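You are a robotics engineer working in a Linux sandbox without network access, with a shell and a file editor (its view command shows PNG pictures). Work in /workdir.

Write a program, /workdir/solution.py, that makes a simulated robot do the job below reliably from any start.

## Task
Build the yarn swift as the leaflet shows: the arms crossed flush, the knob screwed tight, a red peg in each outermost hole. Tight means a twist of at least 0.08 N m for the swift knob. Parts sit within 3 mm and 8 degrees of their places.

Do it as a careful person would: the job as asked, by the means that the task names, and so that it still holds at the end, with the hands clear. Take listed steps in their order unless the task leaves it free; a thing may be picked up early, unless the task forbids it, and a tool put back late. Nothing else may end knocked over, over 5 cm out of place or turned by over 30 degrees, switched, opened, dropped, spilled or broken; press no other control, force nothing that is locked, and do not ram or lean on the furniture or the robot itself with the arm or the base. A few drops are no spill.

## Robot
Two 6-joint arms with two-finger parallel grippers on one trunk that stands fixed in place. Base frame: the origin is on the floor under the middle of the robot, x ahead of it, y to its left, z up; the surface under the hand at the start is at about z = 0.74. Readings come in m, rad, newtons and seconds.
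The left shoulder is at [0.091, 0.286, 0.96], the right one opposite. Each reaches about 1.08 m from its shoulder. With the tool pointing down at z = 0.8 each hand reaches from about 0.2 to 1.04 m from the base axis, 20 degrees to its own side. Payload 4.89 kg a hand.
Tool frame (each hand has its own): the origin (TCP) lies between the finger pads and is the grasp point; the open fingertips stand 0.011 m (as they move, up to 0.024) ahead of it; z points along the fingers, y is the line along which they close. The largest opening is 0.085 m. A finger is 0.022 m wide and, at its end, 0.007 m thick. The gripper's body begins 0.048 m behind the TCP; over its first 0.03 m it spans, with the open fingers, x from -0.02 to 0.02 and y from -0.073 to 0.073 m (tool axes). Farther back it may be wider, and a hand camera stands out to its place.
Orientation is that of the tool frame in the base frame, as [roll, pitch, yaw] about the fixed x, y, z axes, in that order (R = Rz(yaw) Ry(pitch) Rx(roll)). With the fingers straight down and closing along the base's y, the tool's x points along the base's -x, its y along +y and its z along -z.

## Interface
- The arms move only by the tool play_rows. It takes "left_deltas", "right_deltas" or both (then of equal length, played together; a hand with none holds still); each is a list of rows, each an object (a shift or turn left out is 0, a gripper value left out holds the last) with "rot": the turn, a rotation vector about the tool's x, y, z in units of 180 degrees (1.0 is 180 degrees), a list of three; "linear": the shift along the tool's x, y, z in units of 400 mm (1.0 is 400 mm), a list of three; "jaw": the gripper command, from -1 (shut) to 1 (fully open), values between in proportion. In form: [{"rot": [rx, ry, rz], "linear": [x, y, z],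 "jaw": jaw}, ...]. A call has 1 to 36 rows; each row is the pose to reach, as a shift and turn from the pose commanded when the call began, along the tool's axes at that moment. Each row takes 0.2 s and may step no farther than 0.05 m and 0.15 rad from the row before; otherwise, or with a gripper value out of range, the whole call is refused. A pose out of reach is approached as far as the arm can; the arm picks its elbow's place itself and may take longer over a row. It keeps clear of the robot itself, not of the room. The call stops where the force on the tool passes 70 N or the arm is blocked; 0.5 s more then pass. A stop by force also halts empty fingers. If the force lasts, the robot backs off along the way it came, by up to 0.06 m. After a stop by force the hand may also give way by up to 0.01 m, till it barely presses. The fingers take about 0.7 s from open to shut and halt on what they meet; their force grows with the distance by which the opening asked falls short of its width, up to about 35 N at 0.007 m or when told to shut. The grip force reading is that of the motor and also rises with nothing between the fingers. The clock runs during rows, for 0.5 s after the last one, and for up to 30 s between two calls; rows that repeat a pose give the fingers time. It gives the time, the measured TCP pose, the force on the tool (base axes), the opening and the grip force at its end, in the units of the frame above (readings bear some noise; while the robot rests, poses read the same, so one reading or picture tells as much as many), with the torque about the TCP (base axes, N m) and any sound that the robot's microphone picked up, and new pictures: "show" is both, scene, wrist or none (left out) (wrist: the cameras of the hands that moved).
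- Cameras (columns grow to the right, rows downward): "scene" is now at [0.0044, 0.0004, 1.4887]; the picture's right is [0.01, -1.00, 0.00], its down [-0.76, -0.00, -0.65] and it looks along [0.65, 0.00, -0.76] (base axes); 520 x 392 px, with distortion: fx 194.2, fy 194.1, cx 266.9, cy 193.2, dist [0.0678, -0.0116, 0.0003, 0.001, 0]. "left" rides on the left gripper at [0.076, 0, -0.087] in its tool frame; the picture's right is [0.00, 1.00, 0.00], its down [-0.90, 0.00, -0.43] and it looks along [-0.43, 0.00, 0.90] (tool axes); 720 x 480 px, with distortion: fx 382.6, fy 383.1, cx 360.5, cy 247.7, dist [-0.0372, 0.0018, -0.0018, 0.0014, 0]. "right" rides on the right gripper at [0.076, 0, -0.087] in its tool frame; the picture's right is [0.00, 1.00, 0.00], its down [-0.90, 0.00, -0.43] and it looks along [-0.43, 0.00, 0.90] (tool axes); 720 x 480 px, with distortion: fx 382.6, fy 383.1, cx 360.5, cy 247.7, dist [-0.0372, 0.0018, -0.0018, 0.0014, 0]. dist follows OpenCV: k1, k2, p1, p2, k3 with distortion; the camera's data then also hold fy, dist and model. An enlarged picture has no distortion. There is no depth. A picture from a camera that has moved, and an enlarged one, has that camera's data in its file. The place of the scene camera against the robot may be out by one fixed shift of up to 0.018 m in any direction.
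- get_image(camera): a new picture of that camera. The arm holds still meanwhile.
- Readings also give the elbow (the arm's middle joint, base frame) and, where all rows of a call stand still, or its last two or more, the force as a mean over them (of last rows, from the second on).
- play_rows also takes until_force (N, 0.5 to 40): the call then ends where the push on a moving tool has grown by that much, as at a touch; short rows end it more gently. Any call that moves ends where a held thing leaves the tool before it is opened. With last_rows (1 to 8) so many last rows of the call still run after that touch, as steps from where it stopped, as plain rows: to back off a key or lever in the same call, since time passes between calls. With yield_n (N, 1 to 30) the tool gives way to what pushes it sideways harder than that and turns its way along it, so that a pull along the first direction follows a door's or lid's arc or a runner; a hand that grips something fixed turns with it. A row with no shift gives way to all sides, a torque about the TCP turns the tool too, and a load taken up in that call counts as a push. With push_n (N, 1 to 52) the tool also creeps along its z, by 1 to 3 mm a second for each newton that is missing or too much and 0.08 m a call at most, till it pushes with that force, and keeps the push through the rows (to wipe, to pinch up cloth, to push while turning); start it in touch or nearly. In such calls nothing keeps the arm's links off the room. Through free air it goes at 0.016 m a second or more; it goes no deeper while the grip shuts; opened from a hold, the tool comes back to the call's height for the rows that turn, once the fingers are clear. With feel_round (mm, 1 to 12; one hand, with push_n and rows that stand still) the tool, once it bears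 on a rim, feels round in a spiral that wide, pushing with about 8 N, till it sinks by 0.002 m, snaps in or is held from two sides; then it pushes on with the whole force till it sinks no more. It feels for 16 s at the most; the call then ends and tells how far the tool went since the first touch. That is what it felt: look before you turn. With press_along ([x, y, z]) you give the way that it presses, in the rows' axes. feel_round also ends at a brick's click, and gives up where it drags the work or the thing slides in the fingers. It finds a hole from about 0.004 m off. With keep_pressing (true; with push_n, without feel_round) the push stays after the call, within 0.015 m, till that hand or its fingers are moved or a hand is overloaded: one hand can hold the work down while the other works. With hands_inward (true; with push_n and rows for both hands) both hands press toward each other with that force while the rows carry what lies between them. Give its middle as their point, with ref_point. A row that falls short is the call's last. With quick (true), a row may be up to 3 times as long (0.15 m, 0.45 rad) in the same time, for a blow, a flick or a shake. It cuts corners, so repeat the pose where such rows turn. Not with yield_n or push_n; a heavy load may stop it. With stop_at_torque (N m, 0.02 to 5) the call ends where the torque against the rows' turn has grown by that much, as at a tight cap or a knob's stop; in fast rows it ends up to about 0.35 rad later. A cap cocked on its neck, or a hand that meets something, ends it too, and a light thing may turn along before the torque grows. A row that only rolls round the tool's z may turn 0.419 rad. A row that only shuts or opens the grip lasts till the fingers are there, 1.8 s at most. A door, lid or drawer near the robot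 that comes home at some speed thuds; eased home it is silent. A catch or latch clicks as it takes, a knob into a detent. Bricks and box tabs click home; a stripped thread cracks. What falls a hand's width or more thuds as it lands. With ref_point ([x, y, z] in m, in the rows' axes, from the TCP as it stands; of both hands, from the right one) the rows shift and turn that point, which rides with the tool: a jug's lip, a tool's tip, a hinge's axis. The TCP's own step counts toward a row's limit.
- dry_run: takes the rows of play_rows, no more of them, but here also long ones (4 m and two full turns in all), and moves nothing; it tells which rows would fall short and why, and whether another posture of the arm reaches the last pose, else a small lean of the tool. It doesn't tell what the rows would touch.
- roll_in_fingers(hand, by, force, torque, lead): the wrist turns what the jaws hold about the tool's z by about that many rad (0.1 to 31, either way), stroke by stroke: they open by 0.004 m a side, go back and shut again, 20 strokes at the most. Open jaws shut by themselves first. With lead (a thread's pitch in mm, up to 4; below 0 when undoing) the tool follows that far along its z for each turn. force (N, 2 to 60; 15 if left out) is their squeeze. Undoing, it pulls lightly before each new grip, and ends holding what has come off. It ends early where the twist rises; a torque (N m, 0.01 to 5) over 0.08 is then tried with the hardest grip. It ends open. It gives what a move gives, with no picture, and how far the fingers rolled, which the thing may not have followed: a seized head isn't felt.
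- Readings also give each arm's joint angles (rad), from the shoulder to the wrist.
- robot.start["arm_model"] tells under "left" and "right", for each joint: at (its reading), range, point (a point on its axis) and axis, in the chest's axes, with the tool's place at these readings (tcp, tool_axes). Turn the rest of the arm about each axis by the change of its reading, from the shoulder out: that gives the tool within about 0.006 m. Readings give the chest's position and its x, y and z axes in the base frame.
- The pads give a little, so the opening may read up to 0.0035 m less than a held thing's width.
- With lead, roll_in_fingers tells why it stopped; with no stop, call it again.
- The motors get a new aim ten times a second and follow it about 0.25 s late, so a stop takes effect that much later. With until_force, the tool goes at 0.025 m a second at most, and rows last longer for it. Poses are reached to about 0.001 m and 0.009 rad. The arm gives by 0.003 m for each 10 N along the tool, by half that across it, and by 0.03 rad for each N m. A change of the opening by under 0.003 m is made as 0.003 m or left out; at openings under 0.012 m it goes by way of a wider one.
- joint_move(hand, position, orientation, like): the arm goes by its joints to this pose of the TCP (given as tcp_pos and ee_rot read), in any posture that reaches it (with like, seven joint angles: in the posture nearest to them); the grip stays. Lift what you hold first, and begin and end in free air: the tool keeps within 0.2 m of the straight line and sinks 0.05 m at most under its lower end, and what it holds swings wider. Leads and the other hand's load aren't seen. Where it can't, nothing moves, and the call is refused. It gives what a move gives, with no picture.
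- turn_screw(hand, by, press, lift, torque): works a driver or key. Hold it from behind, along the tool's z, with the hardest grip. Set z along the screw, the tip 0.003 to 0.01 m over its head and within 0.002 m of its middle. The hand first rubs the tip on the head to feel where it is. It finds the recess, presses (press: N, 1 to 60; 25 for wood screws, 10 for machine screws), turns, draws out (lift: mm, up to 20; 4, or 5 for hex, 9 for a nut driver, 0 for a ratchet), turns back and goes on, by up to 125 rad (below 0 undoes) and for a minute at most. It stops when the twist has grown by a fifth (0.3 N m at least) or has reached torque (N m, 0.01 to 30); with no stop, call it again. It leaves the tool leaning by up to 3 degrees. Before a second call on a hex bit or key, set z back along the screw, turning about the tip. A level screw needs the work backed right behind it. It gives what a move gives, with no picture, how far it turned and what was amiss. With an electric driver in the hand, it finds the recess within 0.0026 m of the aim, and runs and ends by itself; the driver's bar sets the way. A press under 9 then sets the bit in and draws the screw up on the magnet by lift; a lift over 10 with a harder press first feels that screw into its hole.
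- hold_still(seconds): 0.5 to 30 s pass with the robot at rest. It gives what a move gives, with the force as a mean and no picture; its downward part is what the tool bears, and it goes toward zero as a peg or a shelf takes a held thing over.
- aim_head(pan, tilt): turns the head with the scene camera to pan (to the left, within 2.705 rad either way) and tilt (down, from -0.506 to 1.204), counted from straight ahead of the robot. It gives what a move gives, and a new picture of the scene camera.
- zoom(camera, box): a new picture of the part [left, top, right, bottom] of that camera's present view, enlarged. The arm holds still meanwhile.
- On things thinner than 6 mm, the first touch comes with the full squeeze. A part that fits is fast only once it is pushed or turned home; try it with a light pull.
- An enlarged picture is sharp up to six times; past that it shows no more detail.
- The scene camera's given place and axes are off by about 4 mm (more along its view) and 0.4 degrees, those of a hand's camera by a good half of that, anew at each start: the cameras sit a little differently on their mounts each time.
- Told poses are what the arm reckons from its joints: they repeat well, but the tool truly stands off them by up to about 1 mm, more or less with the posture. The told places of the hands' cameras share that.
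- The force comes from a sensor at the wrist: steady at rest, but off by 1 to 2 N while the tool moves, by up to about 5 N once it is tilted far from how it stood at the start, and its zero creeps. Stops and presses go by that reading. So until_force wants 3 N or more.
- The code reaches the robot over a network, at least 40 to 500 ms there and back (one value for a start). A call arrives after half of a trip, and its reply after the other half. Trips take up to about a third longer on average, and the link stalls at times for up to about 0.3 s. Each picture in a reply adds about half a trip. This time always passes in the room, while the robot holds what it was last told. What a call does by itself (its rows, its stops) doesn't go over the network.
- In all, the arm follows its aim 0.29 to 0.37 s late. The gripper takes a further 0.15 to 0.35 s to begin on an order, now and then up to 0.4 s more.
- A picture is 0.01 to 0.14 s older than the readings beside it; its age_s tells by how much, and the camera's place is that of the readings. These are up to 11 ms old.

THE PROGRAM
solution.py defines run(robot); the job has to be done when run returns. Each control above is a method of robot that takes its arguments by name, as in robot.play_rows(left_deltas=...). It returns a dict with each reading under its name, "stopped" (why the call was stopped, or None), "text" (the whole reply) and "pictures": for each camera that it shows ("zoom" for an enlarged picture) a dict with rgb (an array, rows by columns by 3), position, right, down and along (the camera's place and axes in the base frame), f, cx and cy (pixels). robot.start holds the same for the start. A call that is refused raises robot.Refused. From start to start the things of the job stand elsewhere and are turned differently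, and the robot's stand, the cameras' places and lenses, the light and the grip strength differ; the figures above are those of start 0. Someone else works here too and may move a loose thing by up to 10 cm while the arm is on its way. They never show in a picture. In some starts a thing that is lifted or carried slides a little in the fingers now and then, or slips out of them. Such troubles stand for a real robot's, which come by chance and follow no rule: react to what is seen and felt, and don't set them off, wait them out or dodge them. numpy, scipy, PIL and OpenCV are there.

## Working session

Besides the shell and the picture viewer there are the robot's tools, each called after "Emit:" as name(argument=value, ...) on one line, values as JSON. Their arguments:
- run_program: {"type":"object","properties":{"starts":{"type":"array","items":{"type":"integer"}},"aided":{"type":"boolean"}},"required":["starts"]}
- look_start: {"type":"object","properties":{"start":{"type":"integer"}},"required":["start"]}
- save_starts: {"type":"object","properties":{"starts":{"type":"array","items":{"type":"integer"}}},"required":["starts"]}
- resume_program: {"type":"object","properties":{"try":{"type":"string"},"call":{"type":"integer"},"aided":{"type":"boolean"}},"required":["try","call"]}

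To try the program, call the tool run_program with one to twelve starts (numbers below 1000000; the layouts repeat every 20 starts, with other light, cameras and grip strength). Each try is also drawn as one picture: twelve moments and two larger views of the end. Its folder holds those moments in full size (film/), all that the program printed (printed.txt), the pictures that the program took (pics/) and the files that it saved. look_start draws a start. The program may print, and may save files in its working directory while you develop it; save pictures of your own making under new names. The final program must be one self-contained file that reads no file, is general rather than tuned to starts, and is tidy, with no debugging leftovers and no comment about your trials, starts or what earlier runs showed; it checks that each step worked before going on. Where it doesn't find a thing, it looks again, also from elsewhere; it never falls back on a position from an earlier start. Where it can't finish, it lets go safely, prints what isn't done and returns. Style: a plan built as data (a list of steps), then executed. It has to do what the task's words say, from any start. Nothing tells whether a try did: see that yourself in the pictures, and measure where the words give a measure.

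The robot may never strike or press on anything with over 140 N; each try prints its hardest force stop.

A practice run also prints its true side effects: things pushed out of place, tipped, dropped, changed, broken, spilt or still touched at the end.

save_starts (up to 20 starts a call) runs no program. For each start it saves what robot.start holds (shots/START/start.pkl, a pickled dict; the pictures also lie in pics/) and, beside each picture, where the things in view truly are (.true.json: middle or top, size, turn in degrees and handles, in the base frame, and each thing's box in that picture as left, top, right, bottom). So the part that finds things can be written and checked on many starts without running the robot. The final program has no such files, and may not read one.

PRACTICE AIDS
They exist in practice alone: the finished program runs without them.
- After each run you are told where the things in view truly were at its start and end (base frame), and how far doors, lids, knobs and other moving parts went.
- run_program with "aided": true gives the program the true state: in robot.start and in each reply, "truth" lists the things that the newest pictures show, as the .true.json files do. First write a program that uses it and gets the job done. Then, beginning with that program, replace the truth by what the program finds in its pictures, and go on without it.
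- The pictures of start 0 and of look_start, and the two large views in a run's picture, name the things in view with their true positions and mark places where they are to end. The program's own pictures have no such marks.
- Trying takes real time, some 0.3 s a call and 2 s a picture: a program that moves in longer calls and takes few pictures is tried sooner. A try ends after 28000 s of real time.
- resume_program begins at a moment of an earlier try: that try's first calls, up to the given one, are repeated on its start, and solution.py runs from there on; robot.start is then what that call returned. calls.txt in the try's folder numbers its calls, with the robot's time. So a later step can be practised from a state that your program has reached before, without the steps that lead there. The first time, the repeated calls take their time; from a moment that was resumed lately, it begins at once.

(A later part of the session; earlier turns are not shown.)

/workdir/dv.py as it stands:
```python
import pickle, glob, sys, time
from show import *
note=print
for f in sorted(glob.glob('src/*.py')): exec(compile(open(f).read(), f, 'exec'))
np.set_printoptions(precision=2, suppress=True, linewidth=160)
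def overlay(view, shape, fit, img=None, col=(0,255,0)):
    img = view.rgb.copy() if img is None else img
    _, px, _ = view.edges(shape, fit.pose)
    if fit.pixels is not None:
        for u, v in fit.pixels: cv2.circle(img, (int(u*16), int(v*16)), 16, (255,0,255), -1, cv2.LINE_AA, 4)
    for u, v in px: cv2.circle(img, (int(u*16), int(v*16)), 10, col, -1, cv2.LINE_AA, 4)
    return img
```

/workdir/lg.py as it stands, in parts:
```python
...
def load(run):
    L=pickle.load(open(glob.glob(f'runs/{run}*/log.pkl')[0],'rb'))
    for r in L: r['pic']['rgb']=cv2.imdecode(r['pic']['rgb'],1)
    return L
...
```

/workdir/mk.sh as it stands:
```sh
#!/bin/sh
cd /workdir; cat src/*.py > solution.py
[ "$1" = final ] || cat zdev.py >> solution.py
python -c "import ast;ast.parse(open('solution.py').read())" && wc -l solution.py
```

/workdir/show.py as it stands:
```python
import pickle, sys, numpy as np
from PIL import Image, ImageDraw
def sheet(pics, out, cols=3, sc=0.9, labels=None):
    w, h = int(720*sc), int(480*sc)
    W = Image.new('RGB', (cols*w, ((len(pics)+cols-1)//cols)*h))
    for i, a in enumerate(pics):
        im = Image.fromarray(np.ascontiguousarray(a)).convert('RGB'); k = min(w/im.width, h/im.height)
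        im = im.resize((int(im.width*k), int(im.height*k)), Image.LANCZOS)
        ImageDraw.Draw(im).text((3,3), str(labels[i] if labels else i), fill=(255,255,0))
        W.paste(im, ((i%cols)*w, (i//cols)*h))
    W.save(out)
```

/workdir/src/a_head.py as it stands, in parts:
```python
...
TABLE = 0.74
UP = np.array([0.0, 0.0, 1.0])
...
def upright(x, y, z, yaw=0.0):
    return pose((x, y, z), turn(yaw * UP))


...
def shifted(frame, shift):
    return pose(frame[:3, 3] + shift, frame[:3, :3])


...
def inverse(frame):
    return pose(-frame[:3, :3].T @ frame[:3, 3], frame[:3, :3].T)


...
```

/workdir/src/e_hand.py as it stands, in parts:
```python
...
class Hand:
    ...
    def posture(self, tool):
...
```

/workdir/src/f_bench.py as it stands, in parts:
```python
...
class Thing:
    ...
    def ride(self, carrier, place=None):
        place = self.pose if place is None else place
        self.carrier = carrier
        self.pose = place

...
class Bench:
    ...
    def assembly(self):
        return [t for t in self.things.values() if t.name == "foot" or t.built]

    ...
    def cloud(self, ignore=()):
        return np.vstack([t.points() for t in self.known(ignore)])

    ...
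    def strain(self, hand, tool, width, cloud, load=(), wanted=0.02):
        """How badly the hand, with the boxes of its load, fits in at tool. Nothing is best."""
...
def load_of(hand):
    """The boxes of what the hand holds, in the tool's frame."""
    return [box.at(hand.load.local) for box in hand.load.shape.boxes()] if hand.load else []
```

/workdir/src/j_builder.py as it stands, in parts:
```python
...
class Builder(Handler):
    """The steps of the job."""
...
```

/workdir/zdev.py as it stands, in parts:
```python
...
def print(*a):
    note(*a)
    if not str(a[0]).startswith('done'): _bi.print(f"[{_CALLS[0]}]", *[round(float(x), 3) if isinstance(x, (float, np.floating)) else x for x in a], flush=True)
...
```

```bash
cd /workdir; cat src/j_builder.py src/k_plan.py; cat zdev.py; cat zsab.py; cat sab.sh
```

```text
# ---------------------------------------------------------------- building the swift

class Builder(Handler):
    """The steps of the job."""

    def __init__(self, robot):
        super().__init__(robot)
        self.cross_yaw = 0.0

    def make_room(self):
        """Chooses how the arms are to cross, and moves the foot if they have too little room."""
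        bench, foot = self.bench, self.bench["foot"]
        if foot.lost:
            self.find_swift(self.hand_for(foot.pose))
        here = foot.pose[:2, 3]
        sites = np.vstack([here, list(product(np.arange(0.4, 0.8, 0.015), np.arange(-0.2, 0.35, 0.015)))])
        yaws = np.radians(np.arange(0, 180, 7.5))
        costs, crowding = bench.site_costs(sites, yaws, self.hand_for(bench["block"].pose))
        effort = 0.4 + crowding + 2 * np.linalg.norm(sites - here, axis=1)
        effort[0] = FORBIDDEN * isinstance(foot.carrier, Hand)
        site, yaw = np.unravel_index(np.argmin(costs + effort[:, None]), costs.shape)
        self.cross_yaw = yaws[yaw]
        note("   site", here, sites[site], np.degrees(yaws[yaw]), costs[site, yaw], costs[0].min())
        if site:
            goal = upright(*sites[site], TABLE, yaw_of(foot.pose))
            hand = self.fetch(foot, goal)
            tool = goal @ inverse(foot.local)
            self.travel(hand, shifted(tool, 0.015 * UP), floor=TABLE + 0.015)
            hand.feel_down(tool[2, 3] - 0.008, 3.0, 0.002)
            self.let_go(hand, 0.08)
            self.find_swift(hand)
            if apart(foot.pose, goal) > 0.015:
                raise Trouble("the foot is not where it was put")

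    def found_at(self, thing, seat, within=0.003):
        """Looks for the thing if it is lost, and tells whether it has come to rest in its seat."""
        if self.bench["foot"].lost:
            self.find_swift(thing.carrier if isinstance(thing.carrier, Hand) else self.hand_for(seat()))
        if not thing.lost:
            return False
        self.locate(thing)
        return np.linalg.norm((thing.pose - seat())[:3, 3]) < within and thing.pose[2, 2] > np.cos(0.1)

    def carry(self, hand, seats, aside, above, crosswise=np.zeros(3)):
        """Takes the load to a place beside and above the best of the seats, and tells which one that is.

        The camera measures best across its view, so it is to look at right angles to crosswise if it can.
        """
        thing, bench = hand.load, self.bench
        tools = [seat @ inverse(thing.local) for seat in seats]
        biases = [0.03 * abs(wrap(yaw_of(tool) - yaw_of(hand.pose))) + (tool[:3, 0] @ crosswise) ** 2 for tool in tools]
        flat = [t for t in bench.assembly() if t.name != "knob" and t.shape is not PEG]
        cost, index = bench.best(hand, tools, biases, thing.grip.width + 0.014, flat + [thing], load_of(hand), 0.05)
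        if cost > FORBIDDEN:
            thing.usable = False
            raise Trouble(f"the {hand.side} hand has no room to put the {thing.name} on")
        self.travel(hand, shifted(tools[index], aside * tools[index][:3, 1] + above * UP))
        return seats[index]

    @staticmethod
    def confirm(hand, thing, seat, within=0.003):
        """Checks in a close picture that a part which was let go sits in its seat."""
        shape = thing.shape
        view = hand.look(apply(seat, shape.height / 2 * UP), thing.close_up)
        place = search([view], shape, nearby(seat, np.eye(3), (0.002, 0.002, 0.008), 0.001), 0.001).pose
        fit = refine([view], shape, place, (0.0007, 0.0007, 0.005, 0.01, 0.01, 0.03 * isinstance(shape, Slat)), seat)
        note("   confirm", thing.name, fit.support, (fit.pose - seat)[:3, 3] * 1000)
        thing.pose = seat
        if fit.support < 0.5 or abs(fit.pose[2, 3] - seat[2, 3]) > within:
            raise thing.missed("does not sit in its place")

    @staticmethod
    def aim(hand, tool):
        """Brings the load exactly over its place; after two misses there, a little to one side or another."""
        thing = hand.load
        aside = 0.001 * (thing.misses > 1) * heading(2.1 * thing.misses)
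        hand.settle(shifted(tool, aside), thing.local[:3, 3])

    def on_spindle(self, height, yaw=0.0):
        return upright(*self.bench["foot"].pose[:2, 3], TABLE + height, yaw)

    def lower_over_spindle(self, hand, height):
        """Lowers the load over the spindle until it rests at height over the table; gives its seat."""
        thing, foot, lower = hand.load, self.bench["foot"], self.bench["lower arm"]
        slat, entry = isinstance(thing.shape, Slat), FOOT.height - height
        if slat:
            yaws = (yaw_of(lower.pose) + np.pi / 2 if lower.built else self.cross_yaw) + np.array([0, np.pi])
        else:
            yaws = np.radians(np.arange(0, 360, 20))
        aside, above = (0.03, entry + 0.018) if slat else (0.0, entry + 0.035)
        yaw = yaw_of(self.carry(hand, [self.on_spindle(height, yaw) for yaw in yaws], aside, above))
        view = hand.look((thing.pose[:3, 3] + self.on_spindle(FOOT.height)[:3, 3]) / 2, thing.close_up)
        self.check_grip(hand, [hand.look(), view])
        if thing.name == "knob" and (abs(thing.local[0, 3]) > 0.002 or abs(thing.local[0, 2]) > 0.06):
            thing.usable = False
            raise Trouble("the knob has slid off the wrist's axis")
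        view.screens += thing.screens(0.001 if slat else -0.001)
        fit = measure(view, THREAD, foot.pose, (0.003, 0.003, 0, 0, 0, 0), 0.006)
        note("   thread", fit.support, (fit.pose - foot.pose)[:3, 3] * 1000)
        if fit.support < 0.5:
            raise foot.missed("is not where it was")
        foot.follow(fit.pose)
        if slat and lower.built:
            self.find_cross(view, 0.3)
            yaw += wrap(yaw_of(lower.pose) + np.pi / 2 - yaw, np.pi)
        seat = self.on_spindle(height, yaw)
        tool = seat @ inverse(thing.local)
        self.aim(hand, shifted(tool, (entry + 0.004) * UP))
        z = tool[2, 3]
        tips = min(box.at(tool).points()[:, 2].min() for box in fingers(hand.width))
        home = z + 0.0025 + max(seat[2, 3] - tips, 0.0)
        stages = [(entry - 0.014, 0.001), (0.004, 0.002)] if entry > 0.02 else []
        firmly = 4.0 if slat else 8.0
        for level, step in stages + [(-0.004, 0.001)]:
            if hand.feel_down(z + level, 4.0, step):
                if hand.pose[2, 3] < home or hand.feel_down(z + level, firmly, step):
                    break
        note("   down", (hand.pose[:3, 3] - tool[:3, 3]) * 1000, (home - z) * 1000, hand.reads("force"))
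        if hand.pose[2, 3] > home:
            hand.move(shifted(tool, (entry + 0.02) * UP), pace=0.01)
            raise thing.jammed("did not slide home")
        return seat

    def thread_on(self, name, height):
        """Puts a part on the spindle, with its underside at height over the table."""
        bench = self.bench
        thing = bench[name]
        if not self.found_at(thing, lambda: self.on_spindle(height)):
            hand = self.fetch(thing, bench["foot"].pose)
            seat = self.lower_over_spindle(hand, height)
            self.let_go(hand)
            self.confirm(hand, thing, seat)
        thing.ride(bench["lower arm" if name == "upper arm" else "foot"], self.on_spindle(height, yaw_of(thing.pose)))
        thing.built = True

    def screw_on(self, start, end):
        """Sets the knob on the thread at the height start, runs it down to end and twists it tight."""
        knob, foot = self.bench["knob"], self.bench["foot"]
        if self.found_at(knob, lambda: self.on_spindle((start + end) / 2), 0.007):
            hand = self.hand_for(knob.pose)
            _, grasp = self.pick(hand, knob, [g for g in knob.grasps() if g.usable])
            self.take(hand, knob, grasp)
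        else:
            hand = self.fetch(knob, foot.pose)
            self.lower_over_spindle(hand, start)
        hand.release()
        x, y = foot.pose[:2, 3]
        for _ in range(6):
            reply = self.link.call("roll_in_fingers", hand=hand.side, by=12, force=20, torque=0.05, lead=1.25)
            note("   roll", reply["stopped"], reply.get("fingers rolled"), (hand.pose[:3, 3] - (x, y, 0)) * 1000)
            hand.move(downward((x, y, hand.pose[2, 3]), yaw_of(hand.pose)))
            if reply["stopped"]:
                break
        seat = self.on_spindle(end)
        tool = downward((x, y, seat[2, 3] + 0.038), hand.posture(hand.pose).bearing + 0.6)
        hand.move(backed(tool, 0.05), knob.grip.width + 0.014, pace=0.015)
        self.confirm(hand, knob, seat)
        hand.feel_down(tool[2, 3], 5.0, 0.004)
        hand.set_jaws(0.0)
        grip = hand.pose
        stopped = hand.play([grip] * 4 + [grip @ upright(0, 0, 0, 0.025 * k) for k in range(1, 33)],
                            push_n=15, stop_at_torque=0.16)
        note("   twist", stopped, turn_between(grip, hand.pose), hand.reads("wrist_torque"))
        hand.set_jaws(knob.grip.width + 0.016)
        hand.draw_back(0.07)
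        if "torque" not in (stopped or ""):
            foot.missed("may have turned")
            raise knob.missed("did not get tight")
        self.find_swift(hand)
        knob.ride(foot, self.on_spindle(end))
        knob.built = True

    def set_peg(self, name, side):
        """Puts a peg into the outermost hole at one end of an arm."""
        bench, arm = self.bench, self.bench[name]
        hole = pose((side * Slat.holes[-1], 0, Slat.height - TENON))
        peg = min((peg for peg in bench.pegs if not peg.built),
                  key=lambda peg: (peg.carrier is bench["block"] and not peg.lost, apart(peg.pose, bench["foot"].pose)))
        if not self.found_at(peg, lambda: arm.pose @ hole):
            hand = self.fetch(peg, arm.pose @ hole)
            seat = self.lower_into_hole(hand, arm, hole)
            self.let_go(hand)
            self.confirm(hand, peg, seat, 0.006)
        peg.ride(arm)
        peg.built = True

    def lower_into_hole(self, hand, arm, hole):
        """Lowers the peg that the hand holds into a hole of the arm; gives its seat."""
        peg, foot = hand.load, self.bench["foot"]
        spins = [upright(0, 0, 0, yaw) for yaw in np.radians(np.arange(0, 360, 20))]
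        seat = self.carry(hand, [arm.pose @ hole @ spin for spin in spins], 0.0, TENON + 0.025, arm.pose[:3, 0])
        whole, view = hand.look(), hand.look(apply(seat, 0.028 * UP), 0.05)
        self.check_grip(hand, [whole, view])
        view.screens += peg.screens()
        end = arm.shape.part(lambda x: x * np.sign(hole[0, 3]) > 0.07)
        fit = measure(view, end, arm.pose, (0.003, 0.003, 0.002, 0.005, 0.005, 0.01), 0.012)
        note("   hole", fit.support, ((fit.pose - arm.pose) @ hole)[:3, 3] * 1000)
        if fit.support < 0.6:
            raise foot.missed("is not where it was")
        seat = upright(*(fit.pose @ hole)[:3, 3], yaw_of(seat))
        tool = seat @ inverse(peg.local)
        # Pressed at an arm's end, the swift tips that way, which carries the hole outward.
        outward = 0.0006 * np.sign(hole[0, 3]) * fit.pose[:3, 0]
        self.aim(hand, shifted(tool, (TENON + 0.004) * UP + outward))
        touched = hand.feel_down(tool[2, 3] + TENON - 0.006, 3.0, 0.001)
        view = hand.look(apply(seat, TENON * UP), 0.05, peg.screens())
        pressed = search([view], end, nearby(fit.pose, np.eye(3), (0.002, 0.002, 0.007), 0.001), 0.001).pose
        pressed = refine([view], end, pressed, (0.001, 0.001, 0.004, 0.01, 0.01, 0.01), fit.pose).pose
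        note("   entry", touched, ((pressed - fit.pose) @ hole)[:3, 3] * 1000, hand.reads("force"))
        if ((fit.pose - pressed) @ hole)[2, 3] > 0.003:
            hand.rise(0.03)
            raise peg.jammed("missed its hole")
        touched = hand.feel_down(tool[2, 3] - 0.0015, 3.0, 0.001)
        note("   home", touched, (hand.pose[2, 3] - tool[2, 3]) * 1000, hand.reads("force"))
        return seat

    def withdraw(self):
        """Puts down whatever is still held, and takes the hands clear."""
        for hand in self.hands.values():
            if hand.load:
                self.put_down(hand)
        for hand in self.hands.values():
            self.park(hand)


# ---------------------------------------------------------------- the plan

PLAN = [
    ("find the parts", Builder.survey, ()),
    ("calibrate the left camera", Builder.calibrate, ("left",)),
    ("calibrate the right camera", Builder.calibrate, ("right",)),
    ("stand the foot where the arms have room", Builder.make_room, ()),
    ("put the washer on the spindle", Builder.thread_on, ("washer", 0.070)),
    ("put on the arm with its notch up", Builder.thread_on, ("lower arm", 0.074)),
    ("cross it with the arm with its notch down", Builder.thread_on, ("upper arm", 0.074)),
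    ("put on the collar", Builder.thread_on, ("collar", 0.090)),
    ("screw the knob tight", Builder.screw_on, (0.110, 0.103)),
    ("set the first peg", Builder.set_peg, ("lower arm", 1)),
    ("set the second peg", Builder.set_peg, ("lower arm", -1)),
    ("set the third peg", Builder.set_peg, ("upper arm", 1)),
    ("set the fourth peg", Builder.set_peg, ("upper arm", -1)),
    ("take the hands clear", Builder.withdraw, ()),
]
ATTEMPTS = 8


def attempt(builder, title, action, arguments):
    """Tries a step until it has worked, and tells whether it has."""
    for _ in range(ATTEMPTS):
        try:
            action(builder, *arguments)
        except Trouble as trouble:
            print(f"{title}: {trouble}")
        else:
            print("done:", title)
            return True
    return False


def run(robot):
    builder = Builder(robot)
    for index, step in enumerate(PLAN):
        if not attempt(builder, *step):
            attempt(builder, *PLAN[-1])
            print("not done:", "; ".join(title for title, _, _ in PLAN[index:-1] or PLAN[-1:]))
            return


# ---- dev only
import pickle as _pk, time as _tm, traceback as _tb, builtins as _bi
np.set_printoptions(precision=3, suppress=True, linewidth=200)
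_LOG, _CALLS, _J, _TR = [], [0], {}, open('trace.txt', 'w')
def print(*a):
    note(*a)
    if not str(a[0]).startswith('done'): _bi.print(f"[{_CALLS[0]}]", *[round(float(x), 3) if isinstance(x, (float, np.floating)) else x for x in a], flush=True)
_call0, _fit0, _view0, _job0, _run0 = Link.call, refine, View.__init__, Builder.__init__, run
def _call(self, control, **k):
    _CALLS[0] += 1
    r = _call0(self, control, **k)
    if r.get('stopped') and not any(w in r['stopped'] for w in ('changed by as much', 'torque asked', 'torque grew')): print('   STOP', control, r['stopped'][:150])
    for l in r['text'].split('\n'):
        if 'sound' in l.lower() or 'heard' in l.lower(): print('   SOUND', l[:120])
    if 'truth' in r: _J['truth'] = r['truth']
    side = k.get('hand') or ('left' if 'left_deltas' in k else 'right' if 'right_deltas' in k else None)
    if side: _TR.write(f"{_CALLS[0]} {r['t']} {control[:4]} {side[0]} {r[side + '_tcp_pos']} {r[side + '_ee_rot']} F{r[side + '_force']} T{r[side + '_wrist_torque']} w{r[side + '_width']} g{r[side + '_grip_force']} {[(a, b) for a, b in k.items() if 'deltas' not in a and a != 'hand']} {(r['stopped'] or '')[:70]}\n"); _TR.flush()
    return r
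def _view(self, picture, *a, **k):
    _view0(self, picture, *a, **k)
    j = _J.get('job')
    self.rec = dict(call=_CALLS[0], pic=dict(picture, rgb=cv2.imencode('.png', picture['rgb'])[1]), fits=[], truth=_J.get('truth'),
                    hands={s: (h.pose, h.width, h.mount.copy(), h.load and (h.load.name, h.load.local.copy())) for s, h in j.hands.items()} if j else None)
    _LOG.append(self.rec)
def refine(views, shape, place, *a, **k):
    f = _fit0(views, shape, place, *a, **k)
    name = [n for n, v in globals().items() if v is shape and n.isupper()]
    for v in views:
        v.rec['fits'].append(dict(name=name[0] if name else 'SLAT', start=place, pose=f.pose, support=f.support, model=v.edges(shape, f.pose)[1], found=v.match(shape, f.pose, 4).pixels))
        v.rec['screens'] = [(b.low, b.high, b.frame) for b in v.screens]
    return f
_NF = open('notes.txt', 'w')
def note(*a): _bi.print(f"[{_CALLS[0]}]", *[round(float(x), 3) if isinstance(x, (float, np.floating)) else x for x in a], file=_NF, flush=True)
def _job(self, robot): _job0(self, robot); _J['job'] = self
Link.call, View.__init__, Builder.__init__ = _call, _view, _job
def run(robot):
    try: _run0(robot)
    except Exception: _bi.print(_tb.format_exc())
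    finally:
        _pk.dump(_LOG, open('log.pkl', 'wb'))
        j = _J['job']
        note('mounts', *[h.mount * 1000 for h in j.hands.values()]); print('t', j.link.reading['t'], 'cpu', _tm.process_time())

# ---- dev only: drops parts on purpose. _SAB: name -> (share of the way, roll about tool x, pitch about tool y) choices
_travel0, _right0, _rng, _done = Mover.travel, Handler.righting, None, set()
def _travel(self, hand, goal, width=None, floor=OVER_ALL):
    global _rng
    if _rng is None: _rng = np.random.default_rng(int(abs(self.link.robot.start['left_tcp_pos'][0]) * 1e4) + int(self.link.robot.start['pictures']['scene']['rgb'].sum() % 1000))
    t = hand.load
    if t and t.name in _SAB and t.name not in _done:
        _done.add(t.name)
        share, roll, pitch = [_rng.uniform(*r) for r in _SAB[t.name]]
        roll *= _rng.choice([-1, 1])
        self.park(self.other(hand))
        stops = self.bench.route(hand, goal, floor)
        hand.move(stops[0])
        poses = hand.path(hand.pose, stops[min(1, len(stops) - 1)])
        p = poses[int(share * (len(poses) - 1))]
        hand.move(p)
        hand.move(shifted(p, 0.04 * min(1, abs(roll) + abs(pitch)) * UP) @ pose(rotation=turn((roll, pitch, 0))))
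        print('   SABOTAGE', t.name, round(share, 2), round(roll, 2), round(pitch, 2), t.middle)
        side = hand.side + '_deltas'
        self.link.call('play_rows', **{side: [dict(jaw=1.0)] * 4})
        hand.play([hand.pose] * 3, 0.0)
    return _travel0(self, hand, goal, width, floor)
Mover.travel = _travel
def _right(self, hand):
    a = _right0(self, hand)
    if _FLIP and hand.load.name in _FLIP and abs(hand.load.local[1, 2]) > 0.7:
        _FLIP.remove(hand.load.name); print('   SABOTAGE wrong roll')
        return pose(rotation=turn((-1.46 * np.sign(hand.load.local[1, 2]), 0, 0))) @ a
    return a
Handler.righting = _right
#!/bin/sh
# sab.sh "SAB dict" "FLIP list" [last plan step]
cd /workdir; cat src/*.py zdev.py zsab.py > solution.py
echo "_SAB = $1
_FLIP = $2" >> solution.py
[ -n "$3" ] && echo "PLAN = PLAN[:$3] + PLAN[-1:]" >> solution.py
python -c "import ast;ast.parse(open('solution.py').read())"
```

```bash
cd /workdir; ./mk.sh; cat lg.py | head -40; cat ed.py
```

```text
1850 solution.py
# usage: lg.py RUN [first last | -c call,call..] : contact sheet of fits
from dv import *
def load(run):
    L=pickle.load(open(glob.glob(f'runs/{run}*/log.pkl')[0],'rb'))
    for r in L: r['pic']['rgb']=cv2.imdecode(r['pic']['rgb'],1)
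    return L
def draw(r,gain=1.3):
    img=np.clip(r['pic']['rgb']*gain,0,255).astype('u1')
    for f in r['fits']:
        if f['found'] is not None:
            for u,v in f['found']: cv2.circle(img,(int(u*16),int(v*16)),18,(255,0,255),-1,cv2.LINE_AA,4)
        for u,v in f['model']: cv2.circle(img,(int(u*16),int(v*16)),11,(0,255,0),-1,cv2.LINE_AA,4)
    return img
if __name__=='__main__':
    L=load(sys.argv[1])
    if len(sys.argv)==2:
        print(' '.join(f"{r['call']}:"+','.join(f"{f['name']}{f['support']:.2f}" for f in r['fits']) for r in L if r['fits']))
    else:
        if sys.argv[2]=='-c': S=[r for r in L if str(r['call']) in sys.argv[3].split(',')]
        else: S=[r for r in L if int(sys.argv[2])<=r['call']<=int(sys.argv[3])]
        n=len(S); cols=2 if n<=4 else 3 if n<=9 else 4
        sheet([draw(r) for r in S],'pics/a.png',cols=min(cols,n),sc={2:1,3:.8,4:.6}[cols],labels=[f"{r['call']} "+' '.join(f"{f['name']}{f['support']:.2f}" for f in r['fits']) for r in S])
def sub(path, old, new):
    s=open(path).read()
    assert s.count(old)==1, (path, s.count(old), old)
    open(path,'w').write(s.replace(old,new))
def between(path, a, b, new):
    s=open(path).read()
    i=s.index(a); j=s.index(b,i) if b else len(s)
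    open(path,'w').write(s[:i]+new+s[j:])
```

Emit:
run_program(starts=[40,42,43,44,47,48], aided=true)

```text
start 40: the program ran to its end; ended at 694 s after 283 calls; force stops 0; side effects: none; picture: runs/023_start40/film.png
truly, at the start (base frame, m): swift foot middle [0.772, 0.075, 0.797], turned 93.0 degrees; white glide washer middle [0.732, -0.272, 0.755], turned -114.0 degrees; swift arm middle [0.5, 0.234, 0.748], turned 119.0 degrees; swift arm middle [0.592, -0.288, 0.748], turned -89.0 degrees; red swift peg middle [0.691, 0.374, 0.799], turned -96.0 degrees; red swift peg middle [0.686, 0.324, 0.799], turned -96.0 degrees; red swift peg middle [0.68, 0.274, 0.799], turned -96.0 degrees; red swift peg middle [0.675, 0.224, 0.799], turned -96.0 degrees; brass collar middle [0.698, -0.069, 0.746], turned 178.0 degrees; swift knob middle [0.754, -0.111, 0.757], turned 125.0 degrees; washer rest middle [0.732, -0.272, 0.746], turned -114.0 degrees; peg block middle [0.683, 0.299, 0.752], turned -96.0 degrees; swift leaflet middle [0.978, -0.038, 0.873], turned -86.0 degrees
truly, at the end (base frame, m): swift foot middle [0.491, -0.004, 0.797], turned 93.0 degrees; swift arm middle [0.492, -0.004, 0.822], turned -173.0 degrees; swift arm middle [0.491, -0.004, 0.822], turned 97.0 degrees; red swift peg middle [0.471, 0.165, 0.865], turned -146.0 degrees; red swift peg middle [0.511, -0.172, 0.865], turned -145.0 degrees; red swift peg middle [0.661, 0.016, 0.865], turned 125.0 degrees; red swift peg middle [0.323, -0.024, 0.865], turned -115.0 degrees; brass collar middle [0.492, -0.004, 0.836], turned 117.0 degrees; swift knob middle [0.491, -0.004, 0.86], turned 126.0 degrees
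[283] t 693.7 cpu 30.862

start 42: the program ran to its end; ended at 787 s after 295 calls; force stops 0; side effects: none; picture: runs/023_start42/film.png
truly, at the start (base frame, m): swift foot middle [0.709, 0.038, 0.797], turned 82.0 degrees; white glide washer middle [0.689, -0.174, 0.755], turned -107.0 degrees; swift arm middle [0.423, 0.185, 0.748], turned 97.0 degrees; swift arm middle [0.587, -0.319, 0.748], turned -99.0 degrees; red swift peg middle [0.63, 0.352, 0.799], turned -76.0 degrees; red swift peg middle [0.642, 0.303, 0.799], turned -76.0 degrees; red swift peg middle [0.654, 0.255, 0.799], turned -76.0 degrees; red swift peg middle [0.666, 0.206, 0.799], turned -76.0 degrees; brass collar middle [0.804, -0.173, 0.746], turned 126.0 degrees; swift knob middle [0.801, -0.411, 0.757], turned 57.0 degrees; peg block middle [0.648, 0.279, 0.752], turned -76.0 degrees; washer rest middle [0.689, -0.174, 0.746], turned -107.0 degrees
truly, at the end (base frame, m): swift foot middle [0.655, 0.054, 0.797], turned 81.0 degrees; swift arm middle [0.656, 0.054, 0.822], turned 118.0 degrees; swift arm middle [0.655, 0.055, 0.822], turned -152.0 degrees; red swift peg middle [0.506, -0.026, 0.866], turned -91.0 degrees; red swift peg middle [0.805, 0.136, 0.865], turned -90.0 degrees; red swift peg middle [0.736, -0.095, 0.865], turned -121.0 degrees; red swift peg middle [0.575, 0.204, 0.865], turned -121.0 degrees; brass collar middle [0.655, 0.054, 0.836], turned 145.0 degrees; swift knob middle [0.655, 0.054, 0.86], turned 75.0 degrees
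[37] stand the foot where the arms have room: the foot has moved
[206] set the first peg: the first peg missed its hole
[295] t 787.2 cpu 34.448

start 43: the program ran to its end; ended at 662 s after 265 calls; force stops 0; side effects: none; picture: runs/023_start43/film.png
truly, at the start (base frame, m): swift foot middle [0.535, 0.19, 0.797], turned -69.0 degrees; white glide washer middle [0.709, -0.151, 0.755], turned -118.0 degrees; swift arm middle [0.817, 0.425, 0.748], turned -95.0 degrees; swift arm middle [0.581, -0.221, 0.748], turned -88.0 degrees; red swift peg middle [0.706, 0.366, 0.799], turned -95.0 degrees; red swift peg middle [0.702, 0.316, 0.799], turned -95.0 degrees; red swift peg middle [0.697, 0.266, 0.799], turned -95.0 degrees; red swift peg middle [0.692, 0.217, 0.799], turned -95.0 degrees; brass collar middle [0.792, -0.269, 0.746], turned -151.0 degrees; swift knob middle [0.512, -0.077, 0.757], turned 59.0 degrees; peg block middle [0.699, 0.291, 0.752], turned -95.0 degrees; washer rest middle [0.709, -0.151, 0.746], turned -118.0 degrees
truly, at the end (base frame, m): swift foot middle [0.534, 0.191, 0.797], turned -71.0 degrees; swift arm middle [0.534, 0.191, 0.822], turned -115.0 degrees; swift arm middle [0.534, 0.191, 0.822], turned 155.0 degrees; red swift peg middle [0.38, 0.262, 0.866], turned -87.0 degrees; red swift peg middle [0.689, 0.119, 0.865], turned -87.0 degrees; red swift peg middle [0.463, 0.036, 0.865], turned -177.0 degrees; red swift peg middle [0.606, 0.345, 0.865], turned -56.0 degrees; brass collar middle [0.534, 0.191, 0.836], turned -133.0 degrees; swift knob middle [0.534, 0.191, 0.86], turned 58.0 degrees
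[229] set the third peg: the third peg missed its hole
[265] t 661.6 cpu 30.402

start 44: the program ran to its end; ended at 871 s after 299 calls; force stops 0; side effects: none; picture: runs/023_start44/film.png
truly, at the start (base frame, m): swift foot middle [0.677, 0.074, 0.797], turned 107.0 degrees; white glide washer middle [0.685, -0.105, 0.755], turned -72.0 degrees; swift arm middle [0.474, 0.348, 0.748], turned -97.0 degrees; swift arm middle [0.517, -0.253, 0.748], turned -89.0 degrees; red swift peg middle [0.592, 0.413, 0.799], turned -83.0 degrees; red swift peg middle [0.598, 0.363, 0.799], turned -83.0 degrees; red swift peg middle [0.604, 0.313, 0.799], turned -83.0 degrees; red swift peg middle [0.61, 0.264, 0.799], turned -83.0 degrees; brass collar middle [0.742, -0.189, 0.746], turned 124.0 degrees; swift knob middle [0.425, -0.088, 0.757], turned 47.0 degrees; washer rest middle [0.685, -0.105, 0.746], turned -72.0 degrees; peg block middle [0.601, 0.338, 0.752], turned -83.0 degrees; swift leaflet middle [0.891, 0.067, 0.873], turned -90.0 degrees
truly, at the end (base frame, m): swift foot middle [0.609, 0.115, 0.797], turned 105.0 degrees; swift arm middle [0.609, 0.115, 0.822], turned 135.0 degrees; swift arm middle [0.609, 0.115, 0.822], turned -135.0 degrees; red swift peg middle [0.489, -0.006, 0.865], turned 165.0 degrees; red swift peg middle [0.729, 0.235, 0.865], turned 150.0 degrees; red swift peg middle [0.488, 0.235, 0.865], turned 17.0 degrees; red swift peg middle [0.73, -0.005, 0.865], turned 16.0 degrees; brass collar middle [0.609, 0.115, 0.836], turned 124.0 degrees; swift knob middle [0.609, 0.115, 0.86], turned 106.0 degrees
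[92]    SLID lower arm 0.91 [1.286 0.272 3.477] [ 0.003 -0.048 -0.004]
[122] cross it with the arm with its notch down: the upper arm did not slide home
[262] set the third peg: the third peg missed its hole
[299] t 870.8 cpu 33.158

start 47: the program ran to its end; ended at 265 s after 116 calls; force stops 0; side effects: none; picture: runs/023_start47/film.png
truly, at the start (base frame, m): swift foot middle [0.706, 0.061, 0.797], turned -177.0 degrees; white glide washer middle [0.72, -0.1, 0.755], turned -120.0 degrees; swift arm middle [0.471, 0.173, 0.748], turned -75.0 degrees; swift arm middle [0.588, -0.306, 0.748], turned -83.0 degrees; red swift peg middle [0.755, 0.332, 0.799], turned -87.0 degrees; red swift peg middle [0.757, 0.282, 0.799], turned -87.0 degrees; red swift peg middle [0.76, 0.232, 0.799], turned -87.0 degrees; red swift peg middle [0.762, 0.183, 0.799], turned -87.0 degrees; brass collar middle [0.549, -0.056, 0.746], turned -177.0 degrees; swift knob middle [0.687, -0.314, 0.757], turned -141.0 degrees; washer rest middle [0.72, -0.1, 0.746], turned -120.0 degrees; peg block middle [0.758, 0.257, 0.752], turned -87.0 degrees; swift leaflet middle [0.949, -0.085, 0.873], turned -78.0 degrees
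truly, at the end (base frame, m): swift foot middle [0.581, 0.295, 0.797], turned -177.0 degrees; white glide washer middle [0.581, 0.294, 0.812], turned -111.0 degrees; swift arm middle [0.581, 0.295, 0.822], turned 37.0 degrees; swift arm middle [0.503, -0.289, 0.748], turned -60.0 degrees; red swift peg middle [0.755, 0.332, 0.799], turned -87.0 degrees; red swift peg middle [0.757, 0.282, 0.799], turned -87.0 degrees; red swift peg middle [0.76, 0.232, 0.799], turned -87.0 degrees; red swift peg middle [0.762, 0.183, 0.799], turned -87.0 degrees; brass collar middle [0.549, -0.056, 0.746], turned -177.0 degrees; swift knob middle [0.687, -0.314, 0.757], turned -141.0 degrees
[88]    SLID lower arm 0.883 [ 1.458 -0.851  3.85 ] [-0.002  0.051 -0.001]
[108] cross it with the arm with its notch down: there is no free way for the right hand
[108] cross it with the arm with its notch down: there is no free way for the right hand
[108] cross it with the arm with its notch down: there is no free way for the right hand
[108] cross it with the arm with its notch down: there is no free way for the right hand
[108] cross it with the arm with its notch down: there is no free way for the right hand
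[108] cross it with the arm with its notch down: there is no free way for the right hand
[108] cross it with the arm with its notch down: there is no free way for the right hand
[108] cross it with the arm with its notch down: there is no free way for the right hand
[116] not done: cross it with the arm with its notch down; put on the collar; screw the knob tight; set the first peg; set the second peg; set the third peg; set the fourth peg
[116] t 264.5 cpu 24.868

start 48: the program ran to its end; ended at 699 s after 272 calls; force stops 0; side effects: none; picture: runs/023_start48/film.png
truly, at the start (base frame, m): swift foot middle [0.587, 0.052, 0.797], turned 165.0 degrees; white glide washer middle [0.477, -0.185, 0.755], turned -61.0 degrees; swift arm middle [0.357, 0.205, 0.748], turned 85.0 degrees; swift arm middle [0.348, -0.212, 0.748], turned -103.0 degrees; red swift peg middle [0.592, 0.375, 0.799], turned -73.0 degrees; red swift peg middle [0.606, 0.328, 0.799], turned -73.0 degrees; red swift peg middle [0.62, 0.28, 0.799], turned -73.0 degrees; red swift peg middle [0.634, 0.232, 0.799], turned -73.0 degrees; brass collar middle [0.627, -0.335, 0.746], turned 30.0 degrees; swift knob middle [0.647, -0.116, 0.757], turned -26.0 degrees; washer rest middle [0.477, -0.185, 0.746], turned -61.0 degrees; swift leaflet middle [0.838, -0.129, 0.873], turned -89.0 degrees; peg block middle [0.613, 0.304, 0.752], turned -73.0 degrees
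truly, at the end (base frame, m): swift foot middle [0.587, 0.051, 0.797], turned 165.0 degrees; swift arm middle [0.587, 0.05, 0.822], turned 127.0 degrees; swift arm middle [0.587, 0.05, 0.822], turned -143.0 degrees; red swift peg middle [0.452, -0.053, 0.865], turned -82.0 degrees; red swift peg middle [0.722, 0.154, 0.865], turned -82.0 degrees; red swift peg middle [0.69, -0.085, 0.865], turned 8.0 degrees; red swift peg middle [0.484, 0.185, 0.865], turned 8.0 degrees; brass collar middle [0.587, 0.051, 0.836], turned 51.0 degrees; swift knob middle [0.587, 0.051, 0.86], turned -26.0 degrees
[272] t 698.6 cpu 29.876
```

View /workdir/runs/023_start47/film.png

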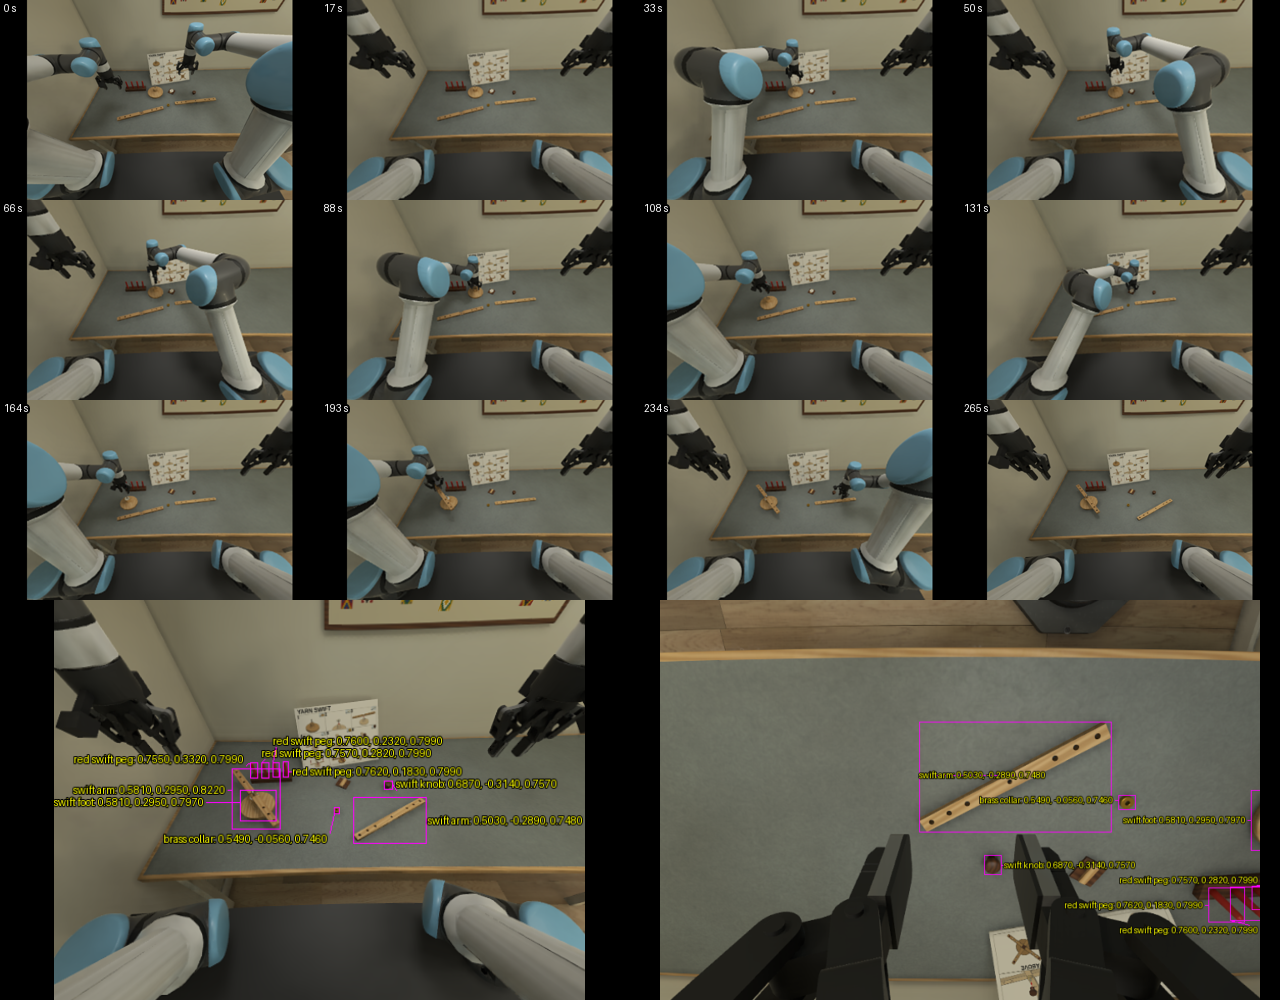

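```bash
cd /workdir; sed -n '/\[3[0-9]\]/,$p' runs/023_start47/notes.txt | cut -c1-170 | grep -v "in hand" | tail -32; tail -12 runs/023_start47/trace.txt | cut -c1-110; cat dv.py; cat t12.py | head -30
```

```text
[32]    site [0.706 0.061] [0.58  0.295] 37.5 0.107 102.258
[35]    grasp foot left True 0.0 [ 0.  0. -1.] 0.0
[37]    close look foot 0.988 [-0.271  0.344  0.   ]
[49] done: stand the foot where the arms have room
[51]    grasp washer left True 0.41 [ 0.  0. -1.] 0.0
[54]    close look washer 1.0 [-1.539  0.903  0.   ]
[65]    thread 0.862 [-0.503  0.417  0.   ]
[71]    down [ 0.624 -0.197  0.927] 4.015 [ 0.4 -0.4  0.5]
[74]    confirm washer 0.878 [ 0.307 -0.246 -0.352]
[74] done: put the washer on the spindle
[76]    grasp lower arm left True 0.047 [ 0.  0. -1.] 0.0
[79]    close look lower arm 0.992 [0.038 0.461 0.   ]
[88]    SLID lower arm 0.883 [ 1.458 -0.851  3.85 ] [-0.002  0.051 -0.001]
[88]    thread 0.942 [ 0.267 -0.715  0.   ]
[95]    down [ 0.023 -0.094 -0.564] 2.5 [ 0.3 -0.2  0.5]
[98]    confirm lower arm 0.644 [ 0.318  0.62  -0.279]
[98] done: put on the arm with its notch up
[101]    grasp upper arm right True 0.092 [ 0.  0. -1.] 0.0
[104]    close look upper arm 0.77 [ 0.724 -1.462  0.   ]
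[108] cross it with the arm with its notch down: there is no free way for the right hand
[108] cross it with the arm with its notch down: there is no free way for the right hand
[108] cross it with the arm with its notch down: there is no free way for the right hand
[108] cross it with the arm with its notch down: there is no free way for the right hand
[108] cross it with the arm with its notch down: there is no free way for the right hand
[108] cross it with the arm with its notch down: there is no free way for the right hand
[108] cross it with the arm with its notch down: there is no free way for the right hand
[108] cross it with the arm with its notch down: there is no free way for the right hand
[108]    put down upper arm [ 0.52  -0.32   0.767] [ 0.002 -0.003 -1.   ] [0.005 0.003 1.   ]
[116] done: take the hands clear
[116] not done: cross it with the arm with its notch down; put on the collar; screw the knob tight; set the first peg; set the second peg; set the third peg; set the four
[116] mounts [-0.868 -1.834 -5.841 -3.628  4.392 -3.464] [ -1.67    0.563   3.444 -10.491   5.153  -2.016]
[116] t 264.5 cpu 24.868
105 234.4 play r [0.5912, -0.341, 0.8267] [3.136, 0.003, 1.691] F[0.0, 0.5, 0.5] T[-0.06, -0.01, 0.01] w0.0424
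106 238.9 play r [0.5921, -0.3408, 0.7671] [3.136, 0.003, 1.691] F[0.0, 0.0, 0.0] T[-0.01, -0.02, 0.0] w0.0424
107 241.0 play r [0.592, -0.3409, 0.7671] [3.136, 0.003, 1.691] F[-0.3, 0.2, 0.2] T[0.01, -0.01, 0.04] w0.0279
108 242.8 play r [0.5923, -0.3412, 0.7967] [3.136, 0.003, 1.691] F[-0.2, 0.4, -1.1] T[-0.09, -0.04, 0.0] w0.02
109 247.2 play r [0.5925, -0.3424, 0.8976] [-3.142, -0.003, 1.692] F[-0.1, 0.3, -1.2] T[-0.08, -0.02, -0.01] w
110 249.3 play r [0.5204, -0.3192, 0.8971] [-3.138, 0.007, 2.086] F[0.4, 0.5, -1.3] T[-0.09, 0.03, -0.01] w0.0
111 251.7 play r [0.5205, -0.3193, 0.7868] [3.14, 0.0, 2.095] F[0.1, 0.4, -1.1] T[-0.09, -0.02, 0.01] w0.0279 
112 255.0 play r [0.5207, -0.3195, 0.7668] [3.14, 0.002, 2.095] F[0.1, 0.4, 0.5] T[-0.03, -0.06, -0.01] w0.027
113 257.0 play r [0.5207, -0.3196, 0.7668] [3.14, 0.002, 2.095] F[-0.4, -0.2, 0.1] T[0.04, -0.07, 0.0] w0.0416
114 259.1 play r [0.5211, -0.3195, 0.8367] [3.14, 0.002, 2.095] F[-0.3, 0.3, -0.5] T[-0.03, -0.05, -0.01] w0.0
115 260.7 play r [0.5204, -0.3196, 0.8921] [3.14, 0.002, 2.095] F[0.2, 0.4, -0.1] T[-0.05, 0.02, -0.01] w0.041
116 264.5 play r [0.3601, -0.3803, 1.2192] [3.14, 0.002, 3.14] F[0.0, 0.7, -0.7] T[-0.1, -0.01, -0.01] w0.0416
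import pickle, glob, sys, time
from show import *
note=print
for f in sorted(glob.glob('src/*.py')): exec(compile(open(f).read(), f, 'exec'))
np.set_printoptions(precision=2, suppress=True, linewidth=160)
def overlay(view, shape, fit, img=None, col=(0,255,0)):
    img = view.rgb.copy() if img is None else img
    _, px, _ = view.edges(shape, fit.pose)
    if fit.pixels is not None:
        for u, v in fit.pixels: cv2.circle(img, (int(u*16), int(v*16)), 16, (255,0,255), -1, cv2.LINE_AA, 4)
    for u, v in px: cv2.circle(img, (int(u*16), int(v*16)), 10, col, -1, cv2.LINE_AA, 4)
    return img
from lg import *
import collections
def side_of(r):
    p=np.array(r['pic']['position'])
    return min(r['hands'],key=lambda s:np.linalg.norm(r['hands'][s][0][:3,3]-p))
def mk(r):
    s=side_of(r); T,w,m,l=r['hands'][s]
    return View(r['pic'],m,[f.grown(.001).at(T) for f in fingers(w)]),s,T,w,l
if __name__=='__main__':
  for run in ['017_start40','017_start42','017_start43','017_start44','018_start41','018_start25']:
    L=load(run); out=collections.defaultdict(list)
    for r in L:
        if not r['fits'] or not r['hands'] or r['pic']['position'][2]>1.3: continue
        v,s,T,w,l=mk(r)
        if l: continue
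        f=r['fits'][-1]
        if f['name'] in('DISC','THREAD') or f['support']<.6: continue
        z0=f['start'][2,3]; noms={'SLAT':(.74,.814),'WASHER':(.753,.81,.74),'COLLAR':(.74,.83),'KNOB':(.74,.843),'PEG':(.749,.815)}[f['name']]
        zn=min(noms,key=lambda z:abs(z-z0))
        shapes=[Slat(True),Slat(False)] if f['name']=='SLAT' else [globals()[f['name']]]
        g=max((refine([v],sh,f['pose'],(.003,.003,.01,0,0,.02*(f['name']=='SLAT')),axes=np.eye(3)) for sh in shapes),key=lambda g:g.support)
        out[s[0]].append(f"{f['name'][:4]}{zn:.2f}{'z' if r['pic'].get('dist') is None else 'W'}:{(g.pose[2,3]-zn)*1000:+.1f}")
    for s in out: print(run[-2:],s,' '.join(out[s]))
```

```bash
cd /workdir; cat > t23.py <<'E'
from dv import *
class R:
    class Refused(Exception): pass
R.start=pickle.load(open('shots/7/start.pkl','rb'))
b=Builder(R); B=b.bench
U=lambda x,y,d:upright(x,y,TABLE,np.radians(d))
B['leaflet'].pose=U(.93,-.085,102); B['foot'].pose=U(.581,.295,0); B['rest'].pose=U(.72,-.1,-120); B['block'].pose=U(.758,.257,-87)
B['collar'].pose=U(.549,-.056,0); B['knob'].pose=U(.687,-.314,0)
B['lower arm'].pose=upright(.581,.295,.814,np.radians(37)); B['lower arm'].built=True; B['washer'].ride(B['foot'],upright(.581,.295,.81)); B['washer'].built=True
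h=b.hands['right']; b.link.reading.update(right_tcp_pos=[0.5923,-0.3412,0.7967],right_ee_rot=[3.136,0.003,1.691],right_width=.0279)
from lg import load
L=load('023_start47')
import sys
B.near,B.far=np.array([.25,-.7]),np.array([1.05,float(sys.argv[1])])
for d in (-83,97):
    t=B['upper arm']; t.ride(None,upright(.588,-.306,.77,np.radians(d))); t.ride(h); h.load=t
    tools=[upright(.581,.295,.814,np.radians(127+k))@inverse(t.local) for k in (0,180)]
    for T in tools:
        goal=shifted(T,.03*T[:3,1]+.058*UP); p=h.posture(goal)
        print(d,goal[:3,3],'twist',h.posture(h.pose).twist,p.twist,'spare',p.spare,B.strain(h,T,.042,B.cloud([t]+B.assembly()),load_of(h)),B.strain(h,goal,.028,B.cloud([t]),load_of(h),.03))
E
python t23.py 0.6; python - <<'E'
import pickle,json,glob
print(open(glob.glob('/workdir/shots/7/pics/*scene*.true.json')[0]).read()[:100])
E
```

```text
-83 [0.54 0.31 0.9 ] twist -1.34879148042469 1.3793553404515502 spare 0.03729825420817068 0.4304205589776386 0.1653815601245761
-83 [0.63 0.28 0.9 ] twist -1.34879148042469 -1.6741193341833986 spare 0.0035593985274244844 0.021232484976299825 101.15076186579091
97 [0.63 0.28 0.9 ] twist -1.34879148042469 -1.6741193341833973 spare 0.0035593985274244844 0.021232484976300547 101.15076186579091
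97 [0.54 0.31 0.9 ] twist -1.34879148042469 1.3793553404515497 spare 0.03729825420817057 0.43042055897763537 0.1653815601245775
{"time_s": 0.0, "things": [{"name": "swift foot", "centre": [0.706, 0.061, 0.797], "size": [0.15, 0.
```

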